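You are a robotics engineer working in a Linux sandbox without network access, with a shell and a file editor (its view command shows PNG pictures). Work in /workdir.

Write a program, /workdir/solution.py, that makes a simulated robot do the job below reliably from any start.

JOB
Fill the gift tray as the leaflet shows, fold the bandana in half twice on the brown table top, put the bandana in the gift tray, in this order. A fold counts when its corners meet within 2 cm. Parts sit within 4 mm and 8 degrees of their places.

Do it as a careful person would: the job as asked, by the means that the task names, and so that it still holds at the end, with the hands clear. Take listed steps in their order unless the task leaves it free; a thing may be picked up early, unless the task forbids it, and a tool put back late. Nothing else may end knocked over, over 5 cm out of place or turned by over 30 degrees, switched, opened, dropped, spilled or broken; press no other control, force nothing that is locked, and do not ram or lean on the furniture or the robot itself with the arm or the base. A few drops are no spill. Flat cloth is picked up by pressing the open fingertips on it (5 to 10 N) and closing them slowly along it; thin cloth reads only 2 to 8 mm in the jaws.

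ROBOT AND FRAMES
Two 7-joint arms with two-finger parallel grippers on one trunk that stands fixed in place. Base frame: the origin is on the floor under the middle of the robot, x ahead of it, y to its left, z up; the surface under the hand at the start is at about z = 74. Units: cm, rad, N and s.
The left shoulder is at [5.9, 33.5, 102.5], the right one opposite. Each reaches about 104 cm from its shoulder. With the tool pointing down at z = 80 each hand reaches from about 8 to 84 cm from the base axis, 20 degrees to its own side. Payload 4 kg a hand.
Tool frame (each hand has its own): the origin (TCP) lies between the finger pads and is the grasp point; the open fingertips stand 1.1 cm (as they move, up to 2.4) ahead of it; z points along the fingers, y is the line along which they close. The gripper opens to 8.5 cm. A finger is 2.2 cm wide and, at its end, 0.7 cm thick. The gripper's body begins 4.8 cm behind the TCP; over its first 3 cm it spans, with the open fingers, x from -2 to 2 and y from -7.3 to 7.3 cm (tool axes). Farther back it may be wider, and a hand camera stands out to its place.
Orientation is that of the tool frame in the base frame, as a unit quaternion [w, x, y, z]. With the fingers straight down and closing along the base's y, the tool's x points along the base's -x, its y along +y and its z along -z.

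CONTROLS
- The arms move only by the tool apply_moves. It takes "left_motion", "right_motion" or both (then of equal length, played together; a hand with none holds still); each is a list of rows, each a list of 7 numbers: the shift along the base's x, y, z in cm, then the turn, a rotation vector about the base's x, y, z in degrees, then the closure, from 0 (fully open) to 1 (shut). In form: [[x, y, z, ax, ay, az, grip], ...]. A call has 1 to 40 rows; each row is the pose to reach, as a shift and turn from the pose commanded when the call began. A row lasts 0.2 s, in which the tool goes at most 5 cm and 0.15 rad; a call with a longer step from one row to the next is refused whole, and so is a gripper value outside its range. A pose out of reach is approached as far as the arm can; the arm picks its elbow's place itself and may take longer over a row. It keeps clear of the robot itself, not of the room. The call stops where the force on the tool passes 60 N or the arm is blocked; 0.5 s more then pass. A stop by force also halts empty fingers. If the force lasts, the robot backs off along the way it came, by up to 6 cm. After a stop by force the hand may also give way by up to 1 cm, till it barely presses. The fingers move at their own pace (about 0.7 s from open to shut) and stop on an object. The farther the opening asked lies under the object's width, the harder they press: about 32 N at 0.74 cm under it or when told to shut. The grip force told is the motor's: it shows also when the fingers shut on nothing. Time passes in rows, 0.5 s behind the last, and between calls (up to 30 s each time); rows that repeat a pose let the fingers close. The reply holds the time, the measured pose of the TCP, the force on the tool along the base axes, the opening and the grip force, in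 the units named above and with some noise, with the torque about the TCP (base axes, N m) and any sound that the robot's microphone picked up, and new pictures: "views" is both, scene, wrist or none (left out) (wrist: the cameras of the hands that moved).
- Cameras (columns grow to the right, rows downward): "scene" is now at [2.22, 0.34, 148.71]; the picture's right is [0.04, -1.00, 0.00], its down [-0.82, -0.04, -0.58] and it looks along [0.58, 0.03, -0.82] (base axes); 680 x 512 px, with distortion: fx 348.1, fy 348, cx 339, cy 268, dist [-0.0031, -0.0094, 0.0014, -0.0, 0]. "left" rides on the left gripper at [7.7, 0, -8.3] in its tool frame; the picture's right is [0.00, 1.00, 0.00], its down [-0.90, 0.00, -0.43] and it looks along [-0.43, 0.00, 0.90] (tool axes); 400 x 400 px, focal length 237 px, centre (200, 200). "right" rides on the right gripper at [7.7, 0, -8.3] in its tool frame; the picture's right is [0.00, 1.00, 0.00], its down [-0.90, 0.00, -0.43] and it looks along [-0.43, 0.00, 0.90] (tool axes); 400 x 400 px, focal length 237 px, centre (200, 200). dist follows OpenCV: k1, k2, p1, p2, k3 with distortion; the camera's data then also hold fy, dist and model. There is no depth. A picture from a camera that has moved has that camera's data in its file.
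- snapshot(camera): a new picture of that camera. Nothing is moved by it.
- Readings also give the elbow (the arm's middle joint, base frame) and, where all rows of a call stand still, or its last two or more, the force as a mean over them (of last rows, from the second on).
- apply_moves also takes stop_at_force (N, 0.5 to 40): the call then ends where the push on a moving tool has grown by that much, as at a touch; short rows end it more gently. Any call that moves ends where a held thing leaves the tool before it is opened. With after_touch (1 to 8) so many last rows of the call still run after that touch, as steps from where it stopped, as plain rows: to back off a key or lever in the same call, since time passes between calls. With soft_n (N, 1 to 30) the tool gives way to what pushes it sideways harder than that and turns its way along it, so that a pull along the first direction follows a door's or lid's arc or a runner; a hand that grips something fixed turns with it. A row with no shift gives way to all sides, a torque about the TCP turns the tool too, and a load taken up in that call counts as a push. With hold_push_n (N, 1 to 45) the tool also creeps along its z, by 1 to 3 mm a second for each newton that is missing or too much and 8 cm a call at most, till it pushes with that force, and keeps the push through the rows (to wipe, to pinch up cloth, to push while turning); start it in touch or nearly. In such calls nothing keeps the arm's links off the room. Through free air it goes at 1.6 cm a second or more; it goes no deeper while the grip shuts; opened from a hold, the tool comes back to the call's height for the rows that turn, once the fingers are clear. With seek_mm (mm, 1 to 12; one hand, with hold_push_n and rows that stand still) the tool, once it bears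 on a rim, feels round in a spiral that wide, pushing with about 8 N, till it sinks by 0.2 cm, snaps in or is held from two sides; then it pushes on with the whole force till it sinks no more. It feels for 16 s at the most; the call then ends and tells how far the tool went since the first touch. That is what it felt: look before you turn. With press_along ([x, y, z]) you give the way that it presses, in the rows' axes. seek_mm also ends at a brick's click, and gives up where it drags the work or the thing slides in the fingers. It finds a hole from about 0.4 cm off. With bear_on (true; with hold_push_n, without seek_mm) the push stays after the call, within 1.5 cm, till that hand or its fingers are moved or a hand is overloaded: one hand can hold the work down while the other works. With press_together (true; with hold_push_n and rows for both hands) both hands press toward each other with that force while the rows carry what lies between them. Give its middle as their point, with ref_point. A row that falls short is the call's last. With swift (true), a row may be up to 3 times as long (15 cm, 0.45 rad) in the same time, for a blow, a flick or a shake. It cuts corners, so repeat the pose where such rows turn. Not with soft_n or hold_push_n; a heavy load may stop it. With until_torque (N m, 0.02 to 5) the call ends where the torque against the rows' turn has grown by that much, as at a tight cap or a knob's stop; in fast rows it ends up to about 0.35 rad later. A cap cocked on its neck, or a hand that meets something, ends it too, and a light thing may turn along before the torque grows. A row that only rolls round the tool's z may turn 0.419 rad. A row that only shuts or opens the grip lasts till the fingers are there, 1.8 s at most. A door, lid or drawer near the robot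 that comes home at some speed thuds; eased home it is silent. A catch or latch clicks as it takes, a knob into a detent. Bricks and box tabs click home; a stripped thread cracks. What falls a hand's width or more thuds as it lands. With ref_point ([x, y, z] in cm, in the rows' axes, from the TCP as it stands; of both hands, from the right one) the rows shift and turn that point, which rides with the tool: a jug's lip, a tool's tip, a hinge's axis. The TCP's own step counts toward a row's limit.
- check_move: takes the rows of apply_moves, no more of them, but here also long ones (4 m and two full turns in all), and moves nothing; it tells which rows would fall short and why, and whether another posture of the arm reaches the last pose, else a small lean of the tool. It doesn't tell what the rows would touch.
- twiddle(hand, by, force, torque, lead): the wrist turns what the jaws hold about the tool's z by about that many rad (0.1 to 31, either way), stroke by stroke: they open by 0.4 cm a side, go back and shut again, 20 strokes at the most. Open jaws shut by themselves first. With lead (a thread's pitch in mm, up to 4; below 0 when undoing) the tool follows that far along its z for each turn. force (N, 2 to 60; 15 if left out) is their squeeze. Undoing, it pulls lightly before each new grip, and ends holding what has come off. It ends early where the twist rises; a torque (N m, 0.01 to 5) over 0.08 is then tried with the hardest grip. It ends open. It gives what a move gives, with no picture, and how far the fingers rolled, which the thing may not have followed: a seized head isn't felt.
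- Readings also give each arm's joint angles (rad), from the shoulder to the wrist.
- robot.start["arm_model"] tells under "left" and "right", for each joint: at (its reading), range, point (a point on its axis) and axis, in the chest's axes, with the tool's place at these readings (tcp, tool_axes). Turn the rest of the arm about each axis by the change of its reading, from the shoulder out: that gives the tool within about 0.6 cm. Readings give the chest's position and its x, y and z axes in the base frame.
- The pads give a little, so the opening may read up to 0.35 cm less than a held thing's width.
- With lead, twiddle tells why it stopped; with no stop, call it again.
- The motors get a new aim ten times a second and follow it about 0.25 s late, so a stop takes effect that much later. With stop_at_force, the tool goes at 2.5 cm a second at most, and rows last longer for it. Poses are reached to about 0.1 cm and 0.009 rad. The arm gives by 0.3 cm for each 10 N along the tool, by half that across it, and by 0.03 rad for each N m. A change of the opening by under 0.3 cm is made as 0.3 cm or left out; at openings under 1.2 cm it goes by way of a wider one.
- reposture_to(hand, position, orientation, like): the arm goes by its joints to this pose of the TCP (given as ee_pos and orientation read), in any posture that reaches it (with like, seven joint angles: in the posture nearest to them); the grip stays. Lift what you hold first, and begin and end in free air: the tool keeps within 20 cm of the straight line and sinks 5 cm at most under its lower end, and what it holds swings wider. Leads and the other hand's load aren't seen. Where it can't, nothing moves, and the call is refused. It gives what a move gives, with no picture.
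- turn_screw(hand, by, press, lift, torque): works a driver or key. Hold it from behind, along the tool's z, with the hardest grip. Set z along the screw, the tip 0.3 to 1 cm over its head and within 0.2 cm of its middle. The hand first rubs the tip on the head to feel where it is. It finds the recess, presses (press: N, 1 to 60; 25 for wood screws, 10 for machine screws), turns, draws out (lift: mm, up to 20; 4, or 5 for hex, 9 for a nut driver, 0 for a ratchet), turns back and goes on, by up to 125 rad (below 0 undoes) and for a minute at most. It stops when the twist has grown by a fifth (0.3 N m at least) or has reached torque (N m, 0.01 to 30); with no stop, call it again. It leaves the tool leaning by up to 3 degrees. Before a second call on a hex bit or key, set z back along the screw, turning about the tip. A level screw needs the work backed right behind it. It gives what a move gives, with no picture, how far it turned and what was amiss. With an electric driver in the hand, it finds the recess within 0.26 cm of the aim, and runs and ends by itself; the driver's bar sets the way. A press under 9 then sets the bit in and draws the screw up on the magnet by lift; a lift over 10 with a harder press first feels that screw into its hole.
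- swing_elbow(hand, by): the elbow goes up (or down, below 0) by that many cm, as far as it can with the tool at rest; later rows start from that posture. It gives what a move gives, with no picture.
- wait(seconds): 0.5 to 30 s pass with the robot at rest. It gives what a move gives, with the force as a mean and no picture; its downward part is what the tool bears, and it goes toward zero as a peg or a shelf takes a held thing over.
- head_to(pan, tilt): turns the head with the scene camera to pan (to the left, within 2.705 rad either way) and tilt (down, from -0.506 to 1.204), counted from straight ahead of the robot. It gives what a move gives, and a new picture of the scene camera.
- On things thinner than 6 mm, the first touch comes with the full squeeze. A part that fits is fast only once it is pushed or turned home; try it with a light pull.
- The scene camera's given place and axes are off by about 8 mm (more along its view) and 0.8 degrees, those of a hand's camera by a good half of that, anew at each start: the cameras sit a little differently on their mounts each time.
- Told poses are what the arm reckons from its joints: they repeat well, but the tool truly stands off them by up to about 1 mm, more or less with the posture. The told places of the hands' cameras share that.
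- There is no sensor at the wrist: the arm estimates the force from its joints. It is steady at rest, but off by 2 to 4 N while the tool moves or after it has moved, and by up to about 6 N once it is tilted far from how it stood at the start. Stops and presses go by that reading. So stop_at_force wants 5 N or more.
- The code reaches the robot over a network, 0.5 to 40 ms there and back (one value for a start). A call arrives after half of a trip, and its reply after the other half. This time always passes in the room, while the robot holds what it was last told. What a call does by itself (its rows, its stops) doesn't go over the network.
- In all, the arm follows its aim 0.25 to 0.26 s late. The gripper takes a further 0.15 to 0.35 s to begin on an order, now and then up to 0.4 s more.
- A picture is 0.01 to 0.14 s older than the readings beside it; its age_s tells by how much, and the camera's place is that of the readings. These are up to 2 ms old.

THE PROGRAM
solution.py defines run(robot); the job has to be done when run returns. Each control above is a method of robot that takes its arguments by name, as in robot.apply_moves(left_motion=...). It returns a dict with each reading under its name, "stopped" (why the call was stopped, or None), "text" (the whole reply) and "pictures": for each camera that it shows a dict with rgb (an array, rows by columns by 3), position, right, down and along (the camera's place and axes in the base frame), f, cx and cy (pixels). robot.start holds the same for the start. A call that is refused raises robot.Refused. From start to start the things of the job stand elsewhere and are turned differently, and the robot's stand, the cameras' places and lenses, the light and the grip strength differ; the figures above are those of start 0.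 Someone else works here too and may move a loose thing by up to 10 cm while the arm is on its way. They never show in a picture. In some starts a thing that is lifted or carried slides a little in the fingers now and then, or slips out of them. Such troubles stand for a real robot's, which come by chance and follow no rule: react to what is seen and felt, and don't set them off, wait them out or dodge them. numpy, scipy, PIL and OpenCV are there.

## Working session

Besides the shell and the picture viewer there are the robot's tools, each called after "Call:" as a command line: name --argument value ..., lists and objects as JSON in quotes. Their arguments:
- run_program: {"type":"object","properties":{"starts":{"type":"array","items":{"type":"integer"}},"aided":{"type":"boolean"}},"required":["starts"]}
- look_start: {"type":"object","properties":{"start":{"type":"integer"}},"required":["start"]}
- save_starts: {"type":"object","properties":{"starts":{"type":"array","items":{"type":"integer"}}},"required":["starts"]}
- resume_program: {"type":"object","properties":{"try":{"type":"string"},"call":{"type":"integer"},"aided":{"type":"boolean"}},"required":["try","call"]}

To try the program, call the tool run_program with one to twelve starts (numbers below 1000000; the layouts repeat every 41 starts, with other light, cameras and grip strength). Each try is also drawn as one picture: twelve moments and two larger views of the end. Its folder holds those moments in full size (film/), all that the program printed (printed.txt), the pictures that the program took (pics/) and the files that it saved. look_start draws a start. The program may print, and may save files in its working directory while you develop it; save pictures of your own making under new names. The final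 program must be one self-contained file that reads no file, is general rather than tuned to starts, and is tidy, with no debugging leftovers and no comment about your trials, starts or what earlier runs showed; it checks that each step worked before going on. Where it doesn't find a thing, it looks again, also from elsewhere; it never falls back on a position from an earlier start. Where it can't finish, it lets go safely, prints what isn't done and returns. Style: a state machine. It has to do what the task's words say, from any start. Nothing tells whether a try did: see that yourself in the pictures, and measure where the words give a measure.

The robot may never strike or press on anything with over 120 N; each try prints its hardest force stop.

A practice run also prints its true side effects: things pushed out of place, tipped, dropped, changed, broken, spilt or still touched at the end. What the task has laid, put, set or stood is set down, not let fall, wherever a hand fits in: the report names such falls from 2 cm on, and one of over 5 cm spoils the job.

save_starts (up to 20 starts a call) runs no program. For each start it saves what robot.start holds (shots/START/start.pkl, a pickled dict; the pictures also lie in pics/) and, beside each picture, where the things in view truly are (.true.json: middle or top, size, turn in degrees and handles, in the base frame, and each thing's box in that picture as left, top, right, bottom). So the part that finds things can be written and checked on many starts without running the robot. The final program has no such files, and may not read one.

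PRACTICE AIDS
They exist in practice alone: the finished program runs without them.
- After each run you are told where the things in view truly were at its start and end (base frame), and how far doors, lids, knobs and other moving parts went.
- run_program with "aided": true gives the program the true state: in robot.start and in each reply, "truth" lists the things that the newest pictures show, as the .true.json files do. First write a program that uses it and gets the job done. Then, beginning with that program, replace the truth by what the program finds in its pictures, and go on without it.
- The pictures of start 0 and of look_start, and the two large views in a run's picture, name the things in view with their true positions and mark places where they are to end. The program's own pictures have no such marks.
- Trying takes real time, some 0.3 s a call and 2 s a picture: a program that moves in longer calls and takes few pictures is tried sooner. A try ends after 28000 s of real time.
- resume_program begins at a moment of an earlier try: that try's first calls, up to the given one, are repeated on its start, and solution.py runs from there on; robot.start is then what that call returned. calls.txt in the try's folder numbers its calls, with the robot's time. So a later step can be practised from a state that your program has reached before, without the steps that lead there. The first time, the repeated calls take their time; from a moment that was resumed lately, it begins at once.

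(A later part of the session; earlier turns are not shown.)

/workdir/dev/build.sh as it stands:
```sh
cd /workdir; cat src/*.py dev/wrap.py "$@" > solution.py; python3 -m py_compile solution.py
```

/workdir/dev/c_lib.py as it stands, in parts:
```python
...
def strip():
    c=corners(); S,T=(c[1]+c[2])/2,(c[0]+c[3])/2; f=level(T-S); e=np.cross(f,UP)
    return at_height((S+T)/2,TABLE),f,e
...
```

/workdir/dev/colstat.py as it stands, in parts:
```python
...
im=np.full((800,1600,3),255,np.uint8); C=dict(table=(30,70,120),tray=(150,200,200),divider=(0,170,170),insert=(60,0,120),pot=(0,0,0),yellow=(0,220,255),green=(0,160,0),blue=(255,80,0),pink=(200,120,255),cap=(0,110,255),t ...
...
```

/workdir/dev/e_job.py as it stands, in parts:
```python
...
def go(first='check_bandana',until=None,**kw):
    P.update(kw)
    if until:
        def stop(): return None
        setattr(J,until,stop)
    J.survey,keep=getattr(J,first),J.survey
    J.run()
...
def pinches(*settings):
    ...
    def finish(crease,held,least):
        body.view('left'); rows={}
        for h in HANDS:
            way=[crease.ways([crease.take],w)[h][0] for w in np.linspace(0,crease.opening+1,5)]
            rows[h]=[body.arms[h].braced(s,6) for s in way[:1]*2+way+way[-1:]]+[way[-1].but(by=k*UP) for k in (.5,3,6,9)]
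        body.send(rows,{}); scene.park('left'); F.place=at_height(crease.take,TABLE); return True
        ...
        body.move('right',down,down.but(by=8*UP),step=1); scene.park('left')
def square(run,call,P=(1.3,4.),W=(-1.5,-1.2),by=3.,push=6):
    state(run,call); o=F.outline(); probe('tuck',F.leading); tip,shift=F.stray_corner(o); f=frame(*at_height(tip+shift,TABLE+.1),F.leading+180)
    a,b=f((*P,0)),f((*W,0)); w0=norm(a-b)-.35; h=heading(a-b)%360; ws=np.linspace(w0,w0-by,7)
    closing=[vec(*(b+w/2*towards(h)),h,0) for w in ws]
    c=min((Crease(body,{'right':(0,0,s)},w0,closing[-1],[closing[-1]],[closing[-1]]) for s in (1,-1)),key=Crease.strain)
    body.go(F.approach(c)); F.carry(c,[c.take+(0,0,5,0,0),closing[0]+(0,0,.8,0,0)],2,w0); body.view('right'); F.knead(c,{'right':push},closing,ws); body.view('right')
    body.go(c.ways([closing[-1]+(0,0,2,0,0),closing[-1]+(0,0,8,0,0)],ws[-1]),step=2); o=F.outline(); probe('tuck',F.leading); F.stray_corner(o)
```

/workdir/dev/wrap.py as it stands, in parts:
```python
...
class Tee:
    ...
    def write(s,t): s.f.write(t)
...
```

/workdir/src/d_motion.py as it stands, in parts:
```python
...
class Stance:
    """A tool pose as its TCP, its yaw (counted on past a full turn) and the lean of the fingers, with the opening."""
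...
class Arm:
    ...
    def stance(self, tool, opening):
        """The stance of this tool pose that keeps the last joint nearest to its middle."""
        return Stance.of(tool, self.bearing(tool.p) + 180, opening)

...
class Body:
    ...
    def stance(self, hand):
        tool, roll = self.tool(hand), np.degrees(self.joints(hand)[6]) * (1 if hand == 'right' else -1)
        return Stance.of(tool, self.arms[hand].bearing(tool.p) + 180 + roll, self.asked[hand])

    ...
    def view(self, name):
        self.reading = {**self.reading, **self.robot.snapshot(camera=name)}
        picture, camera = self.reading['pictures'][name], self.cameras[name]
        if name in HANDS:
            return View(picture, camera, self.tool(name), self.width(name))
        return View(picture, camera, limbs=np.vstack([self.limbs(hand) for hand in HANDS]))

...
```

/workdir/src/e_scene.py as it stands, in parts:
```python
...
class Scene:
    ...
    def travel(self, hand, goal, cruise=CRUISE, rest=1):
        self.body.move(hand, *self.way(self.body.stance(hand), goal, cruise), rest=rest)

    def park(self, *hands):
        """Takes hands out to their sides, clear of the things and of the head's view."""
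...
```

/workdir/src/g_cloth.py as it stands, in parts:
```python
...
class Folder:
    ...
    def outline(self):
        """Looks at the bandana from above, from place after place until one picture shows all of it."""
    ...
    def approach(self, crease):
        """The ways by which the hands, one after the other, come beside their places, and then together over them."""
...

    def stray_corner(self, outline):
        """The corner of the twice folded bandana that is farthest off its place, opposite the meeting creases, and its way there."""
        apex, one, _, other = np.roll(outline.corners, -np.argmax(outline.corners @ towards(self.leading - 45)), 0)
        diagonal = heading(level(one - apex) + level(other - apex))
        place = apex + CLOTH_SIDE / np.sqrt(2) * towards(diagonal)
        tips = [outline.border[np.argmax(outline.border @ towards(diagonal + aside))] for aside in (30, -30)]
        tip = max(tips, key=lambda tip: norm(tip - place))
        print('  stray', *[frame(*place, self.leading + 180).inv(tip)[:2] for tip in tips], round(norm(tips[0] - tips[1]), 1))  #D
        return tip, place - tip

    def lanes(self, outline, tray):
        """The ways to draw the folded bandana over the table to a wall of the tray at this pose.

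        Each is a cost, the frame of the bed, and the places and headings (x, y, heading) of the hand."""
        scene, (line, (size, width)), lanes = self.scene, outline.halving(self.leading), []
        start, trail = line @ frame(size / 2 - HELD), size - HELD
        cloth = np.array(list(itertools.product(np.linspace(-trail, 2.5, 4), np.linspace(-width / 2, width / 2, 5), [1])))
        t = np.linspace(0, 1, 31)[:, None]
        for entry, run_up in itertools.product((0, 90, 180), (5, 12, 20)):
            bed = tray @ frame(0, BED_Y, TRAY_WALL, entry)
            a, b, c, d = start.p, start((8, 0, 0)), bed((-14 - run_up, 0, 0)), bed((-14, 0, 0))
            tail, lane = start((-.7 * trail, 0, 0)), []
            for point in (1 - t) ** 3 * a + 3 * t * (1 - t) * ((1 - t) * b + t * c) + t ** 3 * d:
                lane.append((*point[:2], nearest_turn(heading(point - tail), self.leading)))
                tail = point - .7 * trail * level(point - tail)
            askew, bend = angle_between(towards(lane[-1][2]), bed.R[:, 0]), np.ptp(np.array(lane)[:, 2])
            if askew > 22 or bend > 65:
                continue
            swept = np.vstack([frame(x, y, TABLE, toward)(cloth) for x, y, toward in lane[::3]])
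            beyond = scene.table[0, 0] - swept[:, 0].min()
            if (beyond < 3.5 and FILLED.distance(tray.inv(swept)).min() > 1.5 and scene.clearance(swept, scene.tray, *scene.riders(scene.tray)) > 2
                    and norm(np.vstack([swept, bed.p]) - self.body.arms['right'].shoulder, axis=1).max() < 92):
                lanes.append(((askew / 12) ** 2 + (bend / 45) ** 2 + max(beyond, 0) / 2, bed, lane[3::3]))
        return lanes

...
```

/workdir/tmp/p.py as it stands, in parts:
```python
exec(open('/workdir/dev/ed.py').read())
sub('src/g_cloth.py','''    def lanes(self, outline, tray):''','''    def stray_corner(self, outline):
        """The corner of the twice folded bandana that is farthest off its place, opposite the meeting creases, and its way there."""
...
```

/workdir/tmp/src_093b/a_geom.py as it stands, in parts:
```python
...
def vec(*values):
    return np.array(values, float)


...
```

```bash
cd /workdir; for d in runs/137_* runs/138_*; do grep -v '^[0-9]* snaps' $d/calls.log | cut -c1-160; done; python3 - <<'E'
import cv2,numpy as np,glob
rows=[]
for r in ('137','138'):
    fs=sorted(glob.glob(f'/workdir/runs/{r}_start287/pics/*.png'))[-5:]; im=[cv2.resize(cv2.imread(f),(400,400)) for f in fs]; rows.append(np.hstack((im+[im[0]*0]*5)[:4]))
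cv2.imwrite('/workdir/tmp/m.png',np.vstack(rows))
E
```

```text
! job pin_tuck('135_start287',232)
1 apply t462.6 r4  r[21] [51.87 14.01 98.09] F[-0.3, -1.4, 1.3] w2.37 g0.1 q[ 0.2  1.6 -0.7] 
  outline True 296 [42.9  21.98 43.96  5.21 60.95  5.45 60.43 25.03]
! tuck 4.2 al -0.3 2.0 -1.1 -0.6 sd -0.4 2.0 -0.7 -0.8 top 76.4
  stray [1.99 2.16] [-0.51 -0.67] 3.8
4 apply t465.0 r9  r[8] [ 62.03 -15.04  99.93] F[0.1, 0.2, 0.9] w0.0 g34.8 q[ 0.2  1.5 -0.2] 
! apex [45.28  6.71 74.4 ] [57.61 24.28 74.6 ] [ 2.2  -1.94  0.  ]
5 apply t467.3 r11  r[9] [45.22  6.34 81.79] F[1.2, -0.4, 0.4] w0.0 g34.4 q[-0.1  0.7  0.1] 
6 apply t469.0 r15  r[6] [45.33  6.25 76.8 ] F[0.9, -1.1, 15.1] w0.0 g34.4 q[-0.1  0.6  0.2] 
7 apply t472.8 r29  l[16] [57.59 24.27 82.44] F[0.4, -1.6, 1.2] w0.0 g34.2 q[0.4 0.9 0.3] 
8 apply t476.7 r45  l[17] [59.84 22.37 82.59] F[0.2, 0.1, 0.6] w0.0 g34.8 q[0.4 1.  0.2] 
10 apply t479.0 r52  r[9] [45.07  6.09 83.93] F[1.8, 1.3, 0.4] w0.0 g34.5 q[-0.1  0.8  0.1] 
11 apply t480.4 r54  l[4] [59.79 22.35 94.03] F[-0.5, -0.5, -0.6] w0.0 g34.6 q[0.4 1.2 0.2] 
12 repos t483.3 r60 hand=left [-0.42  0.33  0.86  1.72 -0.27  1.21  0.3 ] 
13 apply t485.6 r63  r[9] [49.11 11.38 97.65] F[1.0, -1.0, -0.5] w0.0 g34.1 q[ 0.2  1.2 -0.7] 
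  outline True 290 [43.98  5.3  60.65  4.08 61.77 22.85 44.41 22.02]
! tuck 3.4 al -0.3 1.9 -0.9 -0.7 sd -0.4 1.5 -0.4 -0.7 top 75.8 0.0 0.0
  stray [1.72 1.85] [-0.71 -0.39] 3.3
! END divider -0.00 -0.18 -0.00 insert 0.03 0.08 -0.00 | cloth 3.4 at 43.7 14.7 top 75.8 real 64
! job square('135_start287',232)
1 apply t462.6 r5  r[21] [51.87 14.02 98.09] F[-0.5, -0.7, 0.3] w2.37 g0.1 q[ 0.2  1.7 -0.7] 
  outline True 295 [42.91 21.84 43.86  5.22 60.87  5.44 60.4  24.99]
! tuck 4.2 al -0.3 2.0 -1.1 -0.6 sd -0.4 2.0 -0.7 -0.8 top 76.4
  stray [2.02 2.14] [-0.6  -0.68] 3.9
4 apply t466.6 r9  r[12] [58.76 17.26 82.5 ] F[0.0, -0.6, 0.0] w5.56 g0.0 q[0.2 1.7 0.3] 
5 apply t467.9 r11  r[4] [58.71 17.51 82.3 ] F[-0.9, -0.7, 0.8] w5.56 g0.0 q[0.2 1.7 0.3] 
Traceback (most recent call last):
  File "solution.py", line 2513, in run
    try: (globals().get('exp') or _run)(LOG)
         ~~~~~~~~~~~~~~~~~~~~~~~~~~~~~~^^^^^
  File "solution.py", line 2580, in exp
    setup(robot); exec(next_job(),globals())
                  ~~~~^^^^^^^^^^^^^^^^^^^^^^
  File "<string>", line 1, in <module>
  File "solution.py", line 2696, in square
    body.go(F.approach(c)); F.carry(c,[c.take+(0,0,5,0,0),closing[0]+(0,0,.8,0,0)],2,w0); body.view('right'); F.knead(c,{'right':push},closing,ws); body.view('r
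                            ~~~~~~~^^^^^^^^^^^^^^^^^^^^^^^^^^^^^^^^^^^^^^^^^^^^^^^^^^^^^
  File "solution.py", line 2011, in carry
    raise Trouble(f'the hands were stopped at the bandana: {stopped}')
<run_path>.Trouble: the hands were stopped at the bandana: the arm fell short
! END divider -0.00 -0.18 -0.00 insert 0.03 0.08 -0.00 | cloth 4.2 at 44.2 15.4 top 76.4 real 10
```

View /workdir/tmp/m.png

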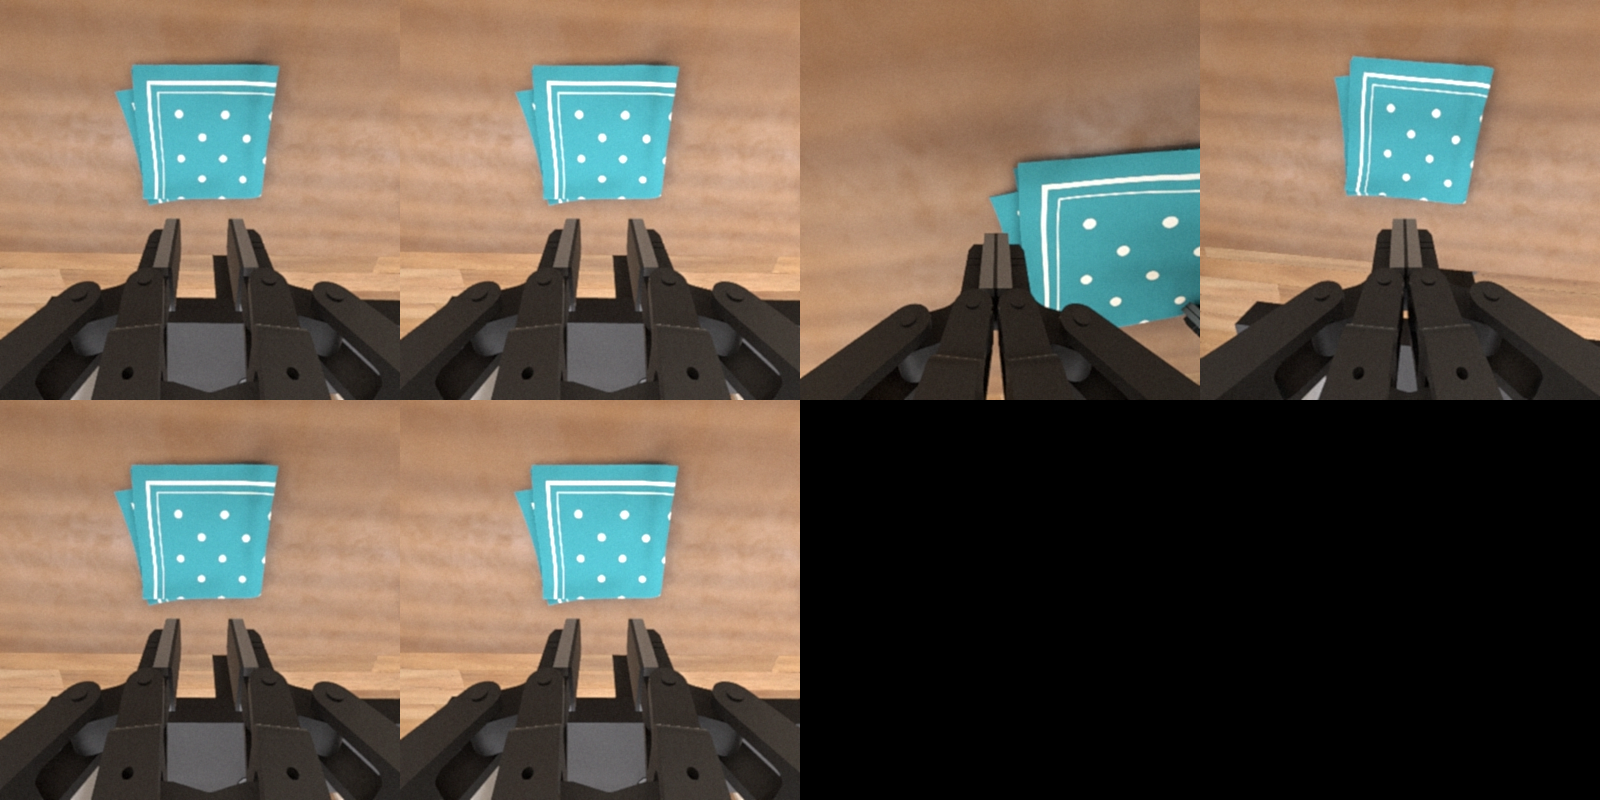

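```bash
cd /workdir && python3 - <<'E'
s=open('/workdir/dev/e_job.py').read()
i=s.index('def square(')
s=s[:i]+s[i:].replace("{'right':(0,0,s)}","{'left':(0,0,s)}").replace("body.go(F.approach(c));","scene.travel('right',Stance(vec(50,-20,100),body.stance('right').yaw,opening=2)); body.go(F.approach(c));").replace("body.view('right')","body.view('left')").replace("{'right':push}","{'left':push}").replace("step=2); o=F.outline()","step=2); scene.park('left'); o=F.outline()")
open('/workdir/dev/e_job.py','w').write(s)
E
sh dev/build.sh dev/e_job.py; printf "%s\n" "square('135_start287',232,(1.4,3.6),(-1.8,-1.3),3.5)" > tmp/queue.txt
```

```text
(no output)
```

Call:
resume_program --try "135_start287" --call 234 --aided true

```text
start 287: the program ran to its end; ended at 485 s after 15 calls; force stops 0; side effects: none; picture: runs/139_start287/film.png
truly, at the start (base frame, cm): gift tray middle [55.1, -31.2, 75.5], turned 78.0 degrees; divider bar middle [66.0, -1.5, 75.8], turned -90.0 degrees; velvet insert middle [52.6, -9.9, 77.3], turned -174.0 degrees; yellow miniature middle [70.9, -9.4, 76.5], turned -170.0 degrees; green miniature middle [49.9, -1.0, 76.5], turned 21.0 degrees; blue miniature middle [43.3, -1.9, 76.5], turned 80.0 degrees; pink miniature middle [62.0, 2.0, 76.5], turned 62.0 degrees; hand cream pot middle [51.4, 8.2, 75.6], turned 172.0 degrees; gold scarf ring middle [35.7, -11.8, 74.7], turned -62.0 degrees; silver scarf ring middle [42.2, 9.1, 74.7], turned 12.0 degrees; bandana middle [56.4, 32.9, 74.2], its own corners [[38.9, 47.7, 74.2], [41.2, 16.0, 74.1], [73.7, 17.4, 74.3], [71.9, 50.4, 74.1]], 94% lying open; brown table top top [70.5, 2.0, 74.0], turned -90.0 degrees; gift tray top [58.9, -32.0, 74.4],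 turned 78.0 degrees
truly, at the end (base frame, cm): gift tray middle [54.5, -31.5, 75.5], turned 78.0 degrees; divider bar middle [47.9, -30.1, 76.2], turned -102.0 degrees; velvet insert middle [43.8, -29.2, 77.7], turned 78.0 degrees; blue miniature middle [43.3, -31.1, 79.1], turned 78.0 degrees; pink miniature middle [44.0, -28.1, 79.1], turned 78.0 degrees; hand cream pot middle [44.8, -24.6, 78.2], turned 166.0 degrees; gold scarf ring middle [45.5, -21.0, 78.9], turned -55.0 degrees; silver scarf ring middle [45.5, -20.9, 80.4], turned 3.0 degrees; bandana middle [53.5, 14.2, 74.4], its own corners [[62.4, 21.0, 74.6], [60.5, 23.6, 74.1], [62.0, 20.9, 74.1], [62.9, 20.8, 74.4]], 27% lying open; brown table top top [70.5, 2.0, 74.0], turned -90.0 degrees; gift tray top [58.2, -32.3, 74.4], turned 78.0 degrees
ok
! END divider -0.00 -0.18 -0.00 insert 0.03 0.08 -0.00 | cloth 3.7 at 44.5 14.4 top 75.6 real 35
```

```bash
cd /workdir; for d in runs/139_*; do grep -v '^[0-9]* snaps' $d/calls.log | cut -c1-160; done; python3 - <<'E'
import cv2,numpy as np,glob
fs=sorted(glob.glob(f'/workdir/runs/139_start287/pics/*.png'))[-5:]; im=[cv2.resize(cv2.imread(f),(400,400)) for f in fs]
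cv2.imwrite('/workdir/tmp/m.png',np.hstack(im[:4]))
E
```

```text
! job square('135_start287',232,(1.4,3.6),(-1.8,-1.3),3.5)
1 apply t462.6 r4  r[21] [51.85 14.   98.02] F[0.5, -0.7, 0.6] w2.37 g0.1 q[ 0.1  1.6 -0.7] 
  outline True 295 [42.91 21.85 43.87  5.24 60.77  5.48 60.17 24.93]
! tuck 4.2 al -0.3 2.0 -1.1 -0.6 sd -0.4 2.0 -0.7 -0.8 top 76.4
  stray [1.96 2.19] [-0.43 -0.63] 3.7
4 apply t465.1 r7  r[9] [ 50.04 -20.09 100.05] F[0.6, 0.1, 0.9] w2.08 g0.0 q[ 0.2  1.2 -0.2] 
5 apply t469.6 r11  l[16] [60.18 21.19 81.2 ] F[-1.5, -2.1, 1.6] w5.53 g0.1 q[ 0.6  1.  -0.8] 
6 apply t471.5 r13  l[3] [58.76 21.88 76.76] F[0.3, 0.3, 2.0] w5.53 g0.0 q[ 0.6  0.9 -0.8] 
8 apply t475.1 r24  l[15] [60.31 21.16 76.82] F[-0.6, 0.1, 0.3] w1.68 g0.2 q[ 0.6  0.9 -0.8] 
10 apply t476.9 r28  l[4] [60.2  21.07 84.63] F[0.3, -1.7, 1.8] w2.0 g0.1 q[ 0.7  1.1 -0.8] 
11 apply t478.0 r29  l[3] [60.18 21.04 94.  ] F[0.7, 0.1, -0.1] w2.0 g0.0 q[ 0.7  1.3 -0.9] 
12 repos t482.2 r32 hand=left [-0.42  0.33  0.86  1.72 -0.27  1.22  0.3 ] 
13 apply t484.7 r34  r[9] [51.9  14.37 97.97] F[-0.4, 0.1, 0.9] w2.08 g0.1 q[ 0.2  1.7 -0.7] 
  outline True 295 [43.95  6.45 60.75  4.58 62.58 23.38 44.97 23.21]
! tuck 3.7 al -0.6 2.1 -0.7 -0.8 sd -0.4 1.4 -0.0 -0.9 top 75.6
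  stray [1.95 1.73] [-0.85 -0.8 ] 3.8
! END divider -0.00 -0.18 -0.00 insert 0.03 0.08 -0.00 | cloth 3.7 at 44.5 14.4 top 75.6 real 35
```

View /workdir/tmp/m.png

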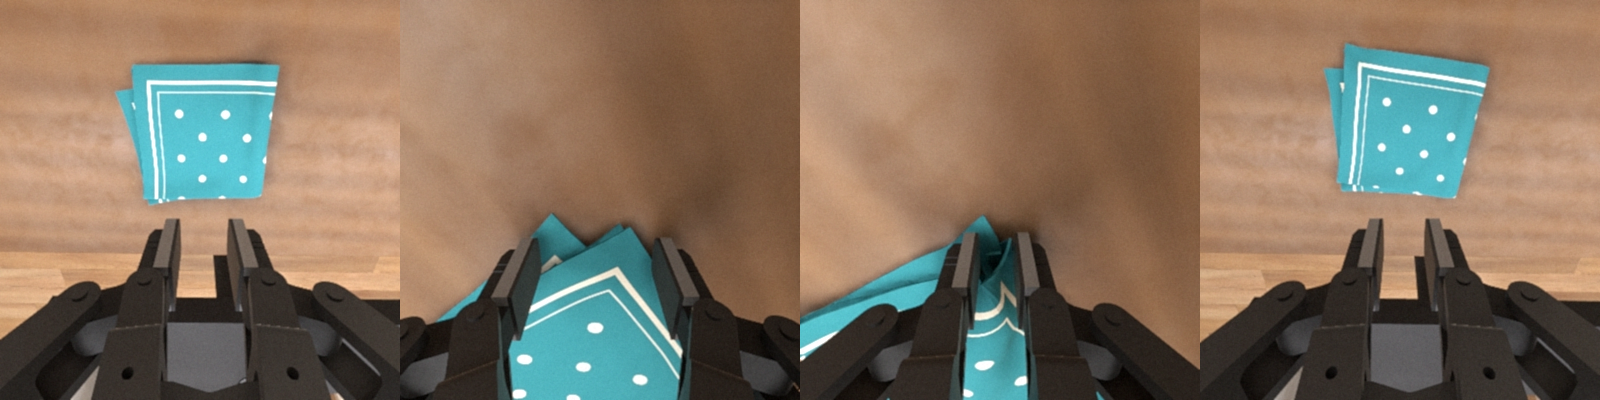

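```bash
cd /workdir && python3 - <<'E'
import glob,re
rows=[]
for f in glob.glob('runs/*/calls.log'):
    L=[l.strip() for l in open(f) if not l[0].isdigit()]
    for i,l in enumerate(L):
        m=re.match(r'(low|! undo) \[([\d.]+), ([\d.]+)\]',l)
        if m and max(float(m[2]),float(m[3]))>.5:
            ctx=[x[:110] for x in L[max(i-3,0):i+7] if x.startswith(('! laid','! pinch','sides','! hang','! job'))]
            rows.append((int(f.split('/')[1].split('_')[0]),f.split('/')[1],l,ctx))
for r in sorted(rows)[-22:]: print(r[1],r[2]); [print('     ',c) for c in r[3]]
E
grep -n -A12 'STATE fold_again' runs/135_start287/calls.log | cut -c1-260 | head -34
```

```text
074_start3 low [0.83, 0.36]
      ! pinch at -16.4 16.8 17.4 -15.9 in 2.1 1.8 2.3 2.4 tilt -0.22 w 0.83 0.36
      ! hang 8.6 al 1.1 -1.8 -1.7 2.5 sd 1.5 4.1 -2.6 -3.0 z -0.6 -0.6 -0.5 1.8 top 92.6 0.83 0.36
      ! laid 8.0 al 2.1 -0.9 -0.2 -0.9 sd 1.9 4.5 -3.5 -2.9 top 78.2 0.83 0.36
110_start47 low [0.68, 0.32]
      ! pinch at -16.6 16.8 17.0 -16.6 in 2.2 2.7 2.9 2.5 tilt -0.22 w 0.68 0.32
      ! hang 3.3 al -0.0 -0.4 -1.3 1.7 sd -0.0 0.5 0.1 -0.5 z 0.4 -0.9 -0.4 0.8 top 92.6 0.4 0.32
      ! laid 1.2 al 0.1 0.6 -0.3 -0.3 sd -0.1 0.4 -0.1 -0.2 top 77.3 0.44 0.32
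      sides [16.46 16.71 17.37 17.55] 277.71194007297527
111_start99 low [0.35, 0.67]
      ! pinch at -16.5 16.6 16.8 -16.2 in 2.7 2.6 2.7 2.8 tilt -0.08 w 0.35 0.67
      ! hang 2.9 al 0.6 0.0 -1.7 1.0 sd 0.1 0.1 -0.0 -0.3 z 0.1 -0.3 -0.4 0.6 top 93.0 0.35 0.64
      ! laid 0.7 al 0.3 0.1 -0.4 -0.0 sd -0.0 0.2 0.0 -0.2 top 77.4 0.35 0.64
      sides [16.49 16.56 16.57 16.87] 274.29856668078446
135_start287 ! undo [0.81, 0.36]
      sides [16.42 16.6  32.34 33.25] 544.5803453456051
468:STATE fold_again None 0
469-  dots 18 [-0.08  0.33 -0.23  0.55] [33.34 16.74]
470-206 check t0.0 r929  
471-  check every row is in reach
472-! crease 4.7 [ 4.77  0.   -1.  ] [-4.97 25.    1.  ] [ 60.79   4.34 270.94] [ 52.     8.   270.94]
473-207 apply t372.5 r936  l[20] [26.03 67.93 99.96] F[-0.4, -2.2, 1.0] w2.41 g0.1 q[0.9 1.2 0.3] r[20] [53.93 -2.64 90.18] F[0.4, 0.5, 0.0] w5.6 g0.0 q[-0.5  1.   1.5] 
474-208 apply t378.4 r945  l[25] [65.54  4.49 81.15] F[-1.8, 0.6, 0.8] w6.12 g0.2 q[ 0.3  1.2 -0.3] r[25] [55.03  4.26 81.39] F[0.2, 0.3, -1.9] w6.01 g0.0 q[-0.5  0.8  1.5] 
475-209 snaps t0.0 r946 camera=right 
476-  unmoved 2556 0.814388582904654
477-210 apply t379.6 r950  l[3] [65.56  4.35 76.94] F[-0.4, -0.6, 0.0] w6.12 g0.1 q[ 0.3  1.1 -0.3] r[3] [54.94  4.19 77.18] F[-0.2, -0.4, 0.3] w6.01 g0.0 q[-0.4  0.7  1.4] 
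478-211 apply t389.8 r1047  l[17] [65.48  4.45 76.91] F[-1.1, -2.0, 1.2] w0.81 g12.9 q[ 0.3  1.1 -0.3] r[17] [54.83  4.23 77.13] F[1.3, 0.1, -1.4] w0.36 g42.5 q[-0.4  0.7  1.4] 
479-! undo [0.81, 0.36]
480-212 apply t393.5 r1070  l[14] [65.6   4.46 76.11] F[-1.8, 1.6, 0.7] w6.8 g0.1 q[ 0.3  1.1 -0.3] r[14] [55.12  4.27 76.54] F[0.3, -0.2, -1.0] w6.8 g0.0 q[-0.4  0.7  1.4] 
--
491:STATE fold_again None 1
492-  dots 18 [-0.21  0.48 -0.26  0.63] [32.8  16.51]
493-220 check t0.0 r1098  
494-  check every row is in reach
495-! crease 4.6 [ 4.65  0.   -1.  ] [-4.85 25.    1.  ] [ 60.61   4.51 271.13] [ 52.     8.   271.13]
496-221 apply t412.3 r1103  l[20] [26.01 68.02 99.99] F[0.6, -0.2, 3.1] w6.8 g0.1 q[0.9 1.2 0.3] r[20] [53.48 -2.97 90.13] F[-0.3, 0.0, -0.1] w5.92 g0.1 q[-0.6  0.8  1.4] 
497-222 apply t418.6 r1111  l[25] [65.28  4.65 81.34] F[0.2, -1.1, 0.2] w5.6 g0.0 q[ 0.3  1.2 -0.3] r[25] [54.89  4.41 81.56] F[0.8, 0.1, -0.6] w5.6 g0.0 q[-0.5  0.8  1.5] 
498-223 snaps t0.0 r1112 camera=right 
499-  unmoved 2690 0.8348917693971448
500-224 apply t419.8 r1114  l[3] [65.24  4.6  76.92] F[2.2, -1.8, 0.6] w5.6 g0.1 q[ 0.3  1.1 -0.3] r[3] [54.9   4.4  77.24] F[0.5, -0.1, 0.4] w5.6 g0.1 q[-0.4  0.7  1.4] 
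501-225 apply t425.9 r1172  l[17] [65.26  4.52 76.96] F[-2.5, 0.4, 1.0] w0.36 g20.5 q[ 0.3  1.1 -0.3] r[17] [54.77  4.4  77.15] F[1.6, -0.9, -0.2] w0.36 g43.0 q[-0.4  0.7  1.4] 
502-226 apply t428.0 r1196  l[4] [65.22  4.64 80.04] F[-0.6, -0.8, 1.7] w0.33 g43.2 q[ 0.3  1.2 -0.3] r[4] [54.74  4.42 80.42] F[0.6, -1.3, -0.9] w0.36 g42.7 q[-0.5  0.7  1.5] 
503-  low [0.33, 0.36]
```

```bash
cd /workdir && python3 - <<'E'
s=open('src/g_cloth.py').read()
i,j=s.index('    def stray_corner('),s.index('    def lanes(self')
open('src/g_cloth.py','w').write(s[:i]+s[j:])
E
sh dev/final.sh; cp solution.py tmp/final_1712.py; sed -n 1,40p solution.py; grep -n -i -E '#.*(trial|start [0-9]|earlier|run [0-9]|debug|todo|test)|open\(|pickle|truth' solution.py
```

```text
undefined set()
2407 lines, longest 154 ; #D 0
2223:                print(f'{key[0]}: {trouble}')
2369:        print('; but '.join(['the tray is filled, and the folded bandana lies in it', *sorted(self.doubts)]))
2398:        print('not done: ' + ', '.join(left))
import collections
import functools
import heapq
import itertools

import cv2
import numpy as np
from scipy import ndimage
from scipy.spatial.transform import Rotation

# ---------------------------------------------------------------- geometry

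UP = np.array([0., 0., 1.])
norm = np.linalg.norm


def vec(*values):
    return np.array(values, float)


def unit(v):
    return np.asarray(v, float) / max(norm(v), 1e-9)


def at_height(p, z):
    return vec(p[0], p[1], z)


def at_level(points, z):
    return np.c_[points[:, :2], np.full(len(points), z)]


def level(v):
    return unit(at_height(v, 0))


def heading(v):
    return np.degrees(np.arctan2(v[1], v[0]))
```

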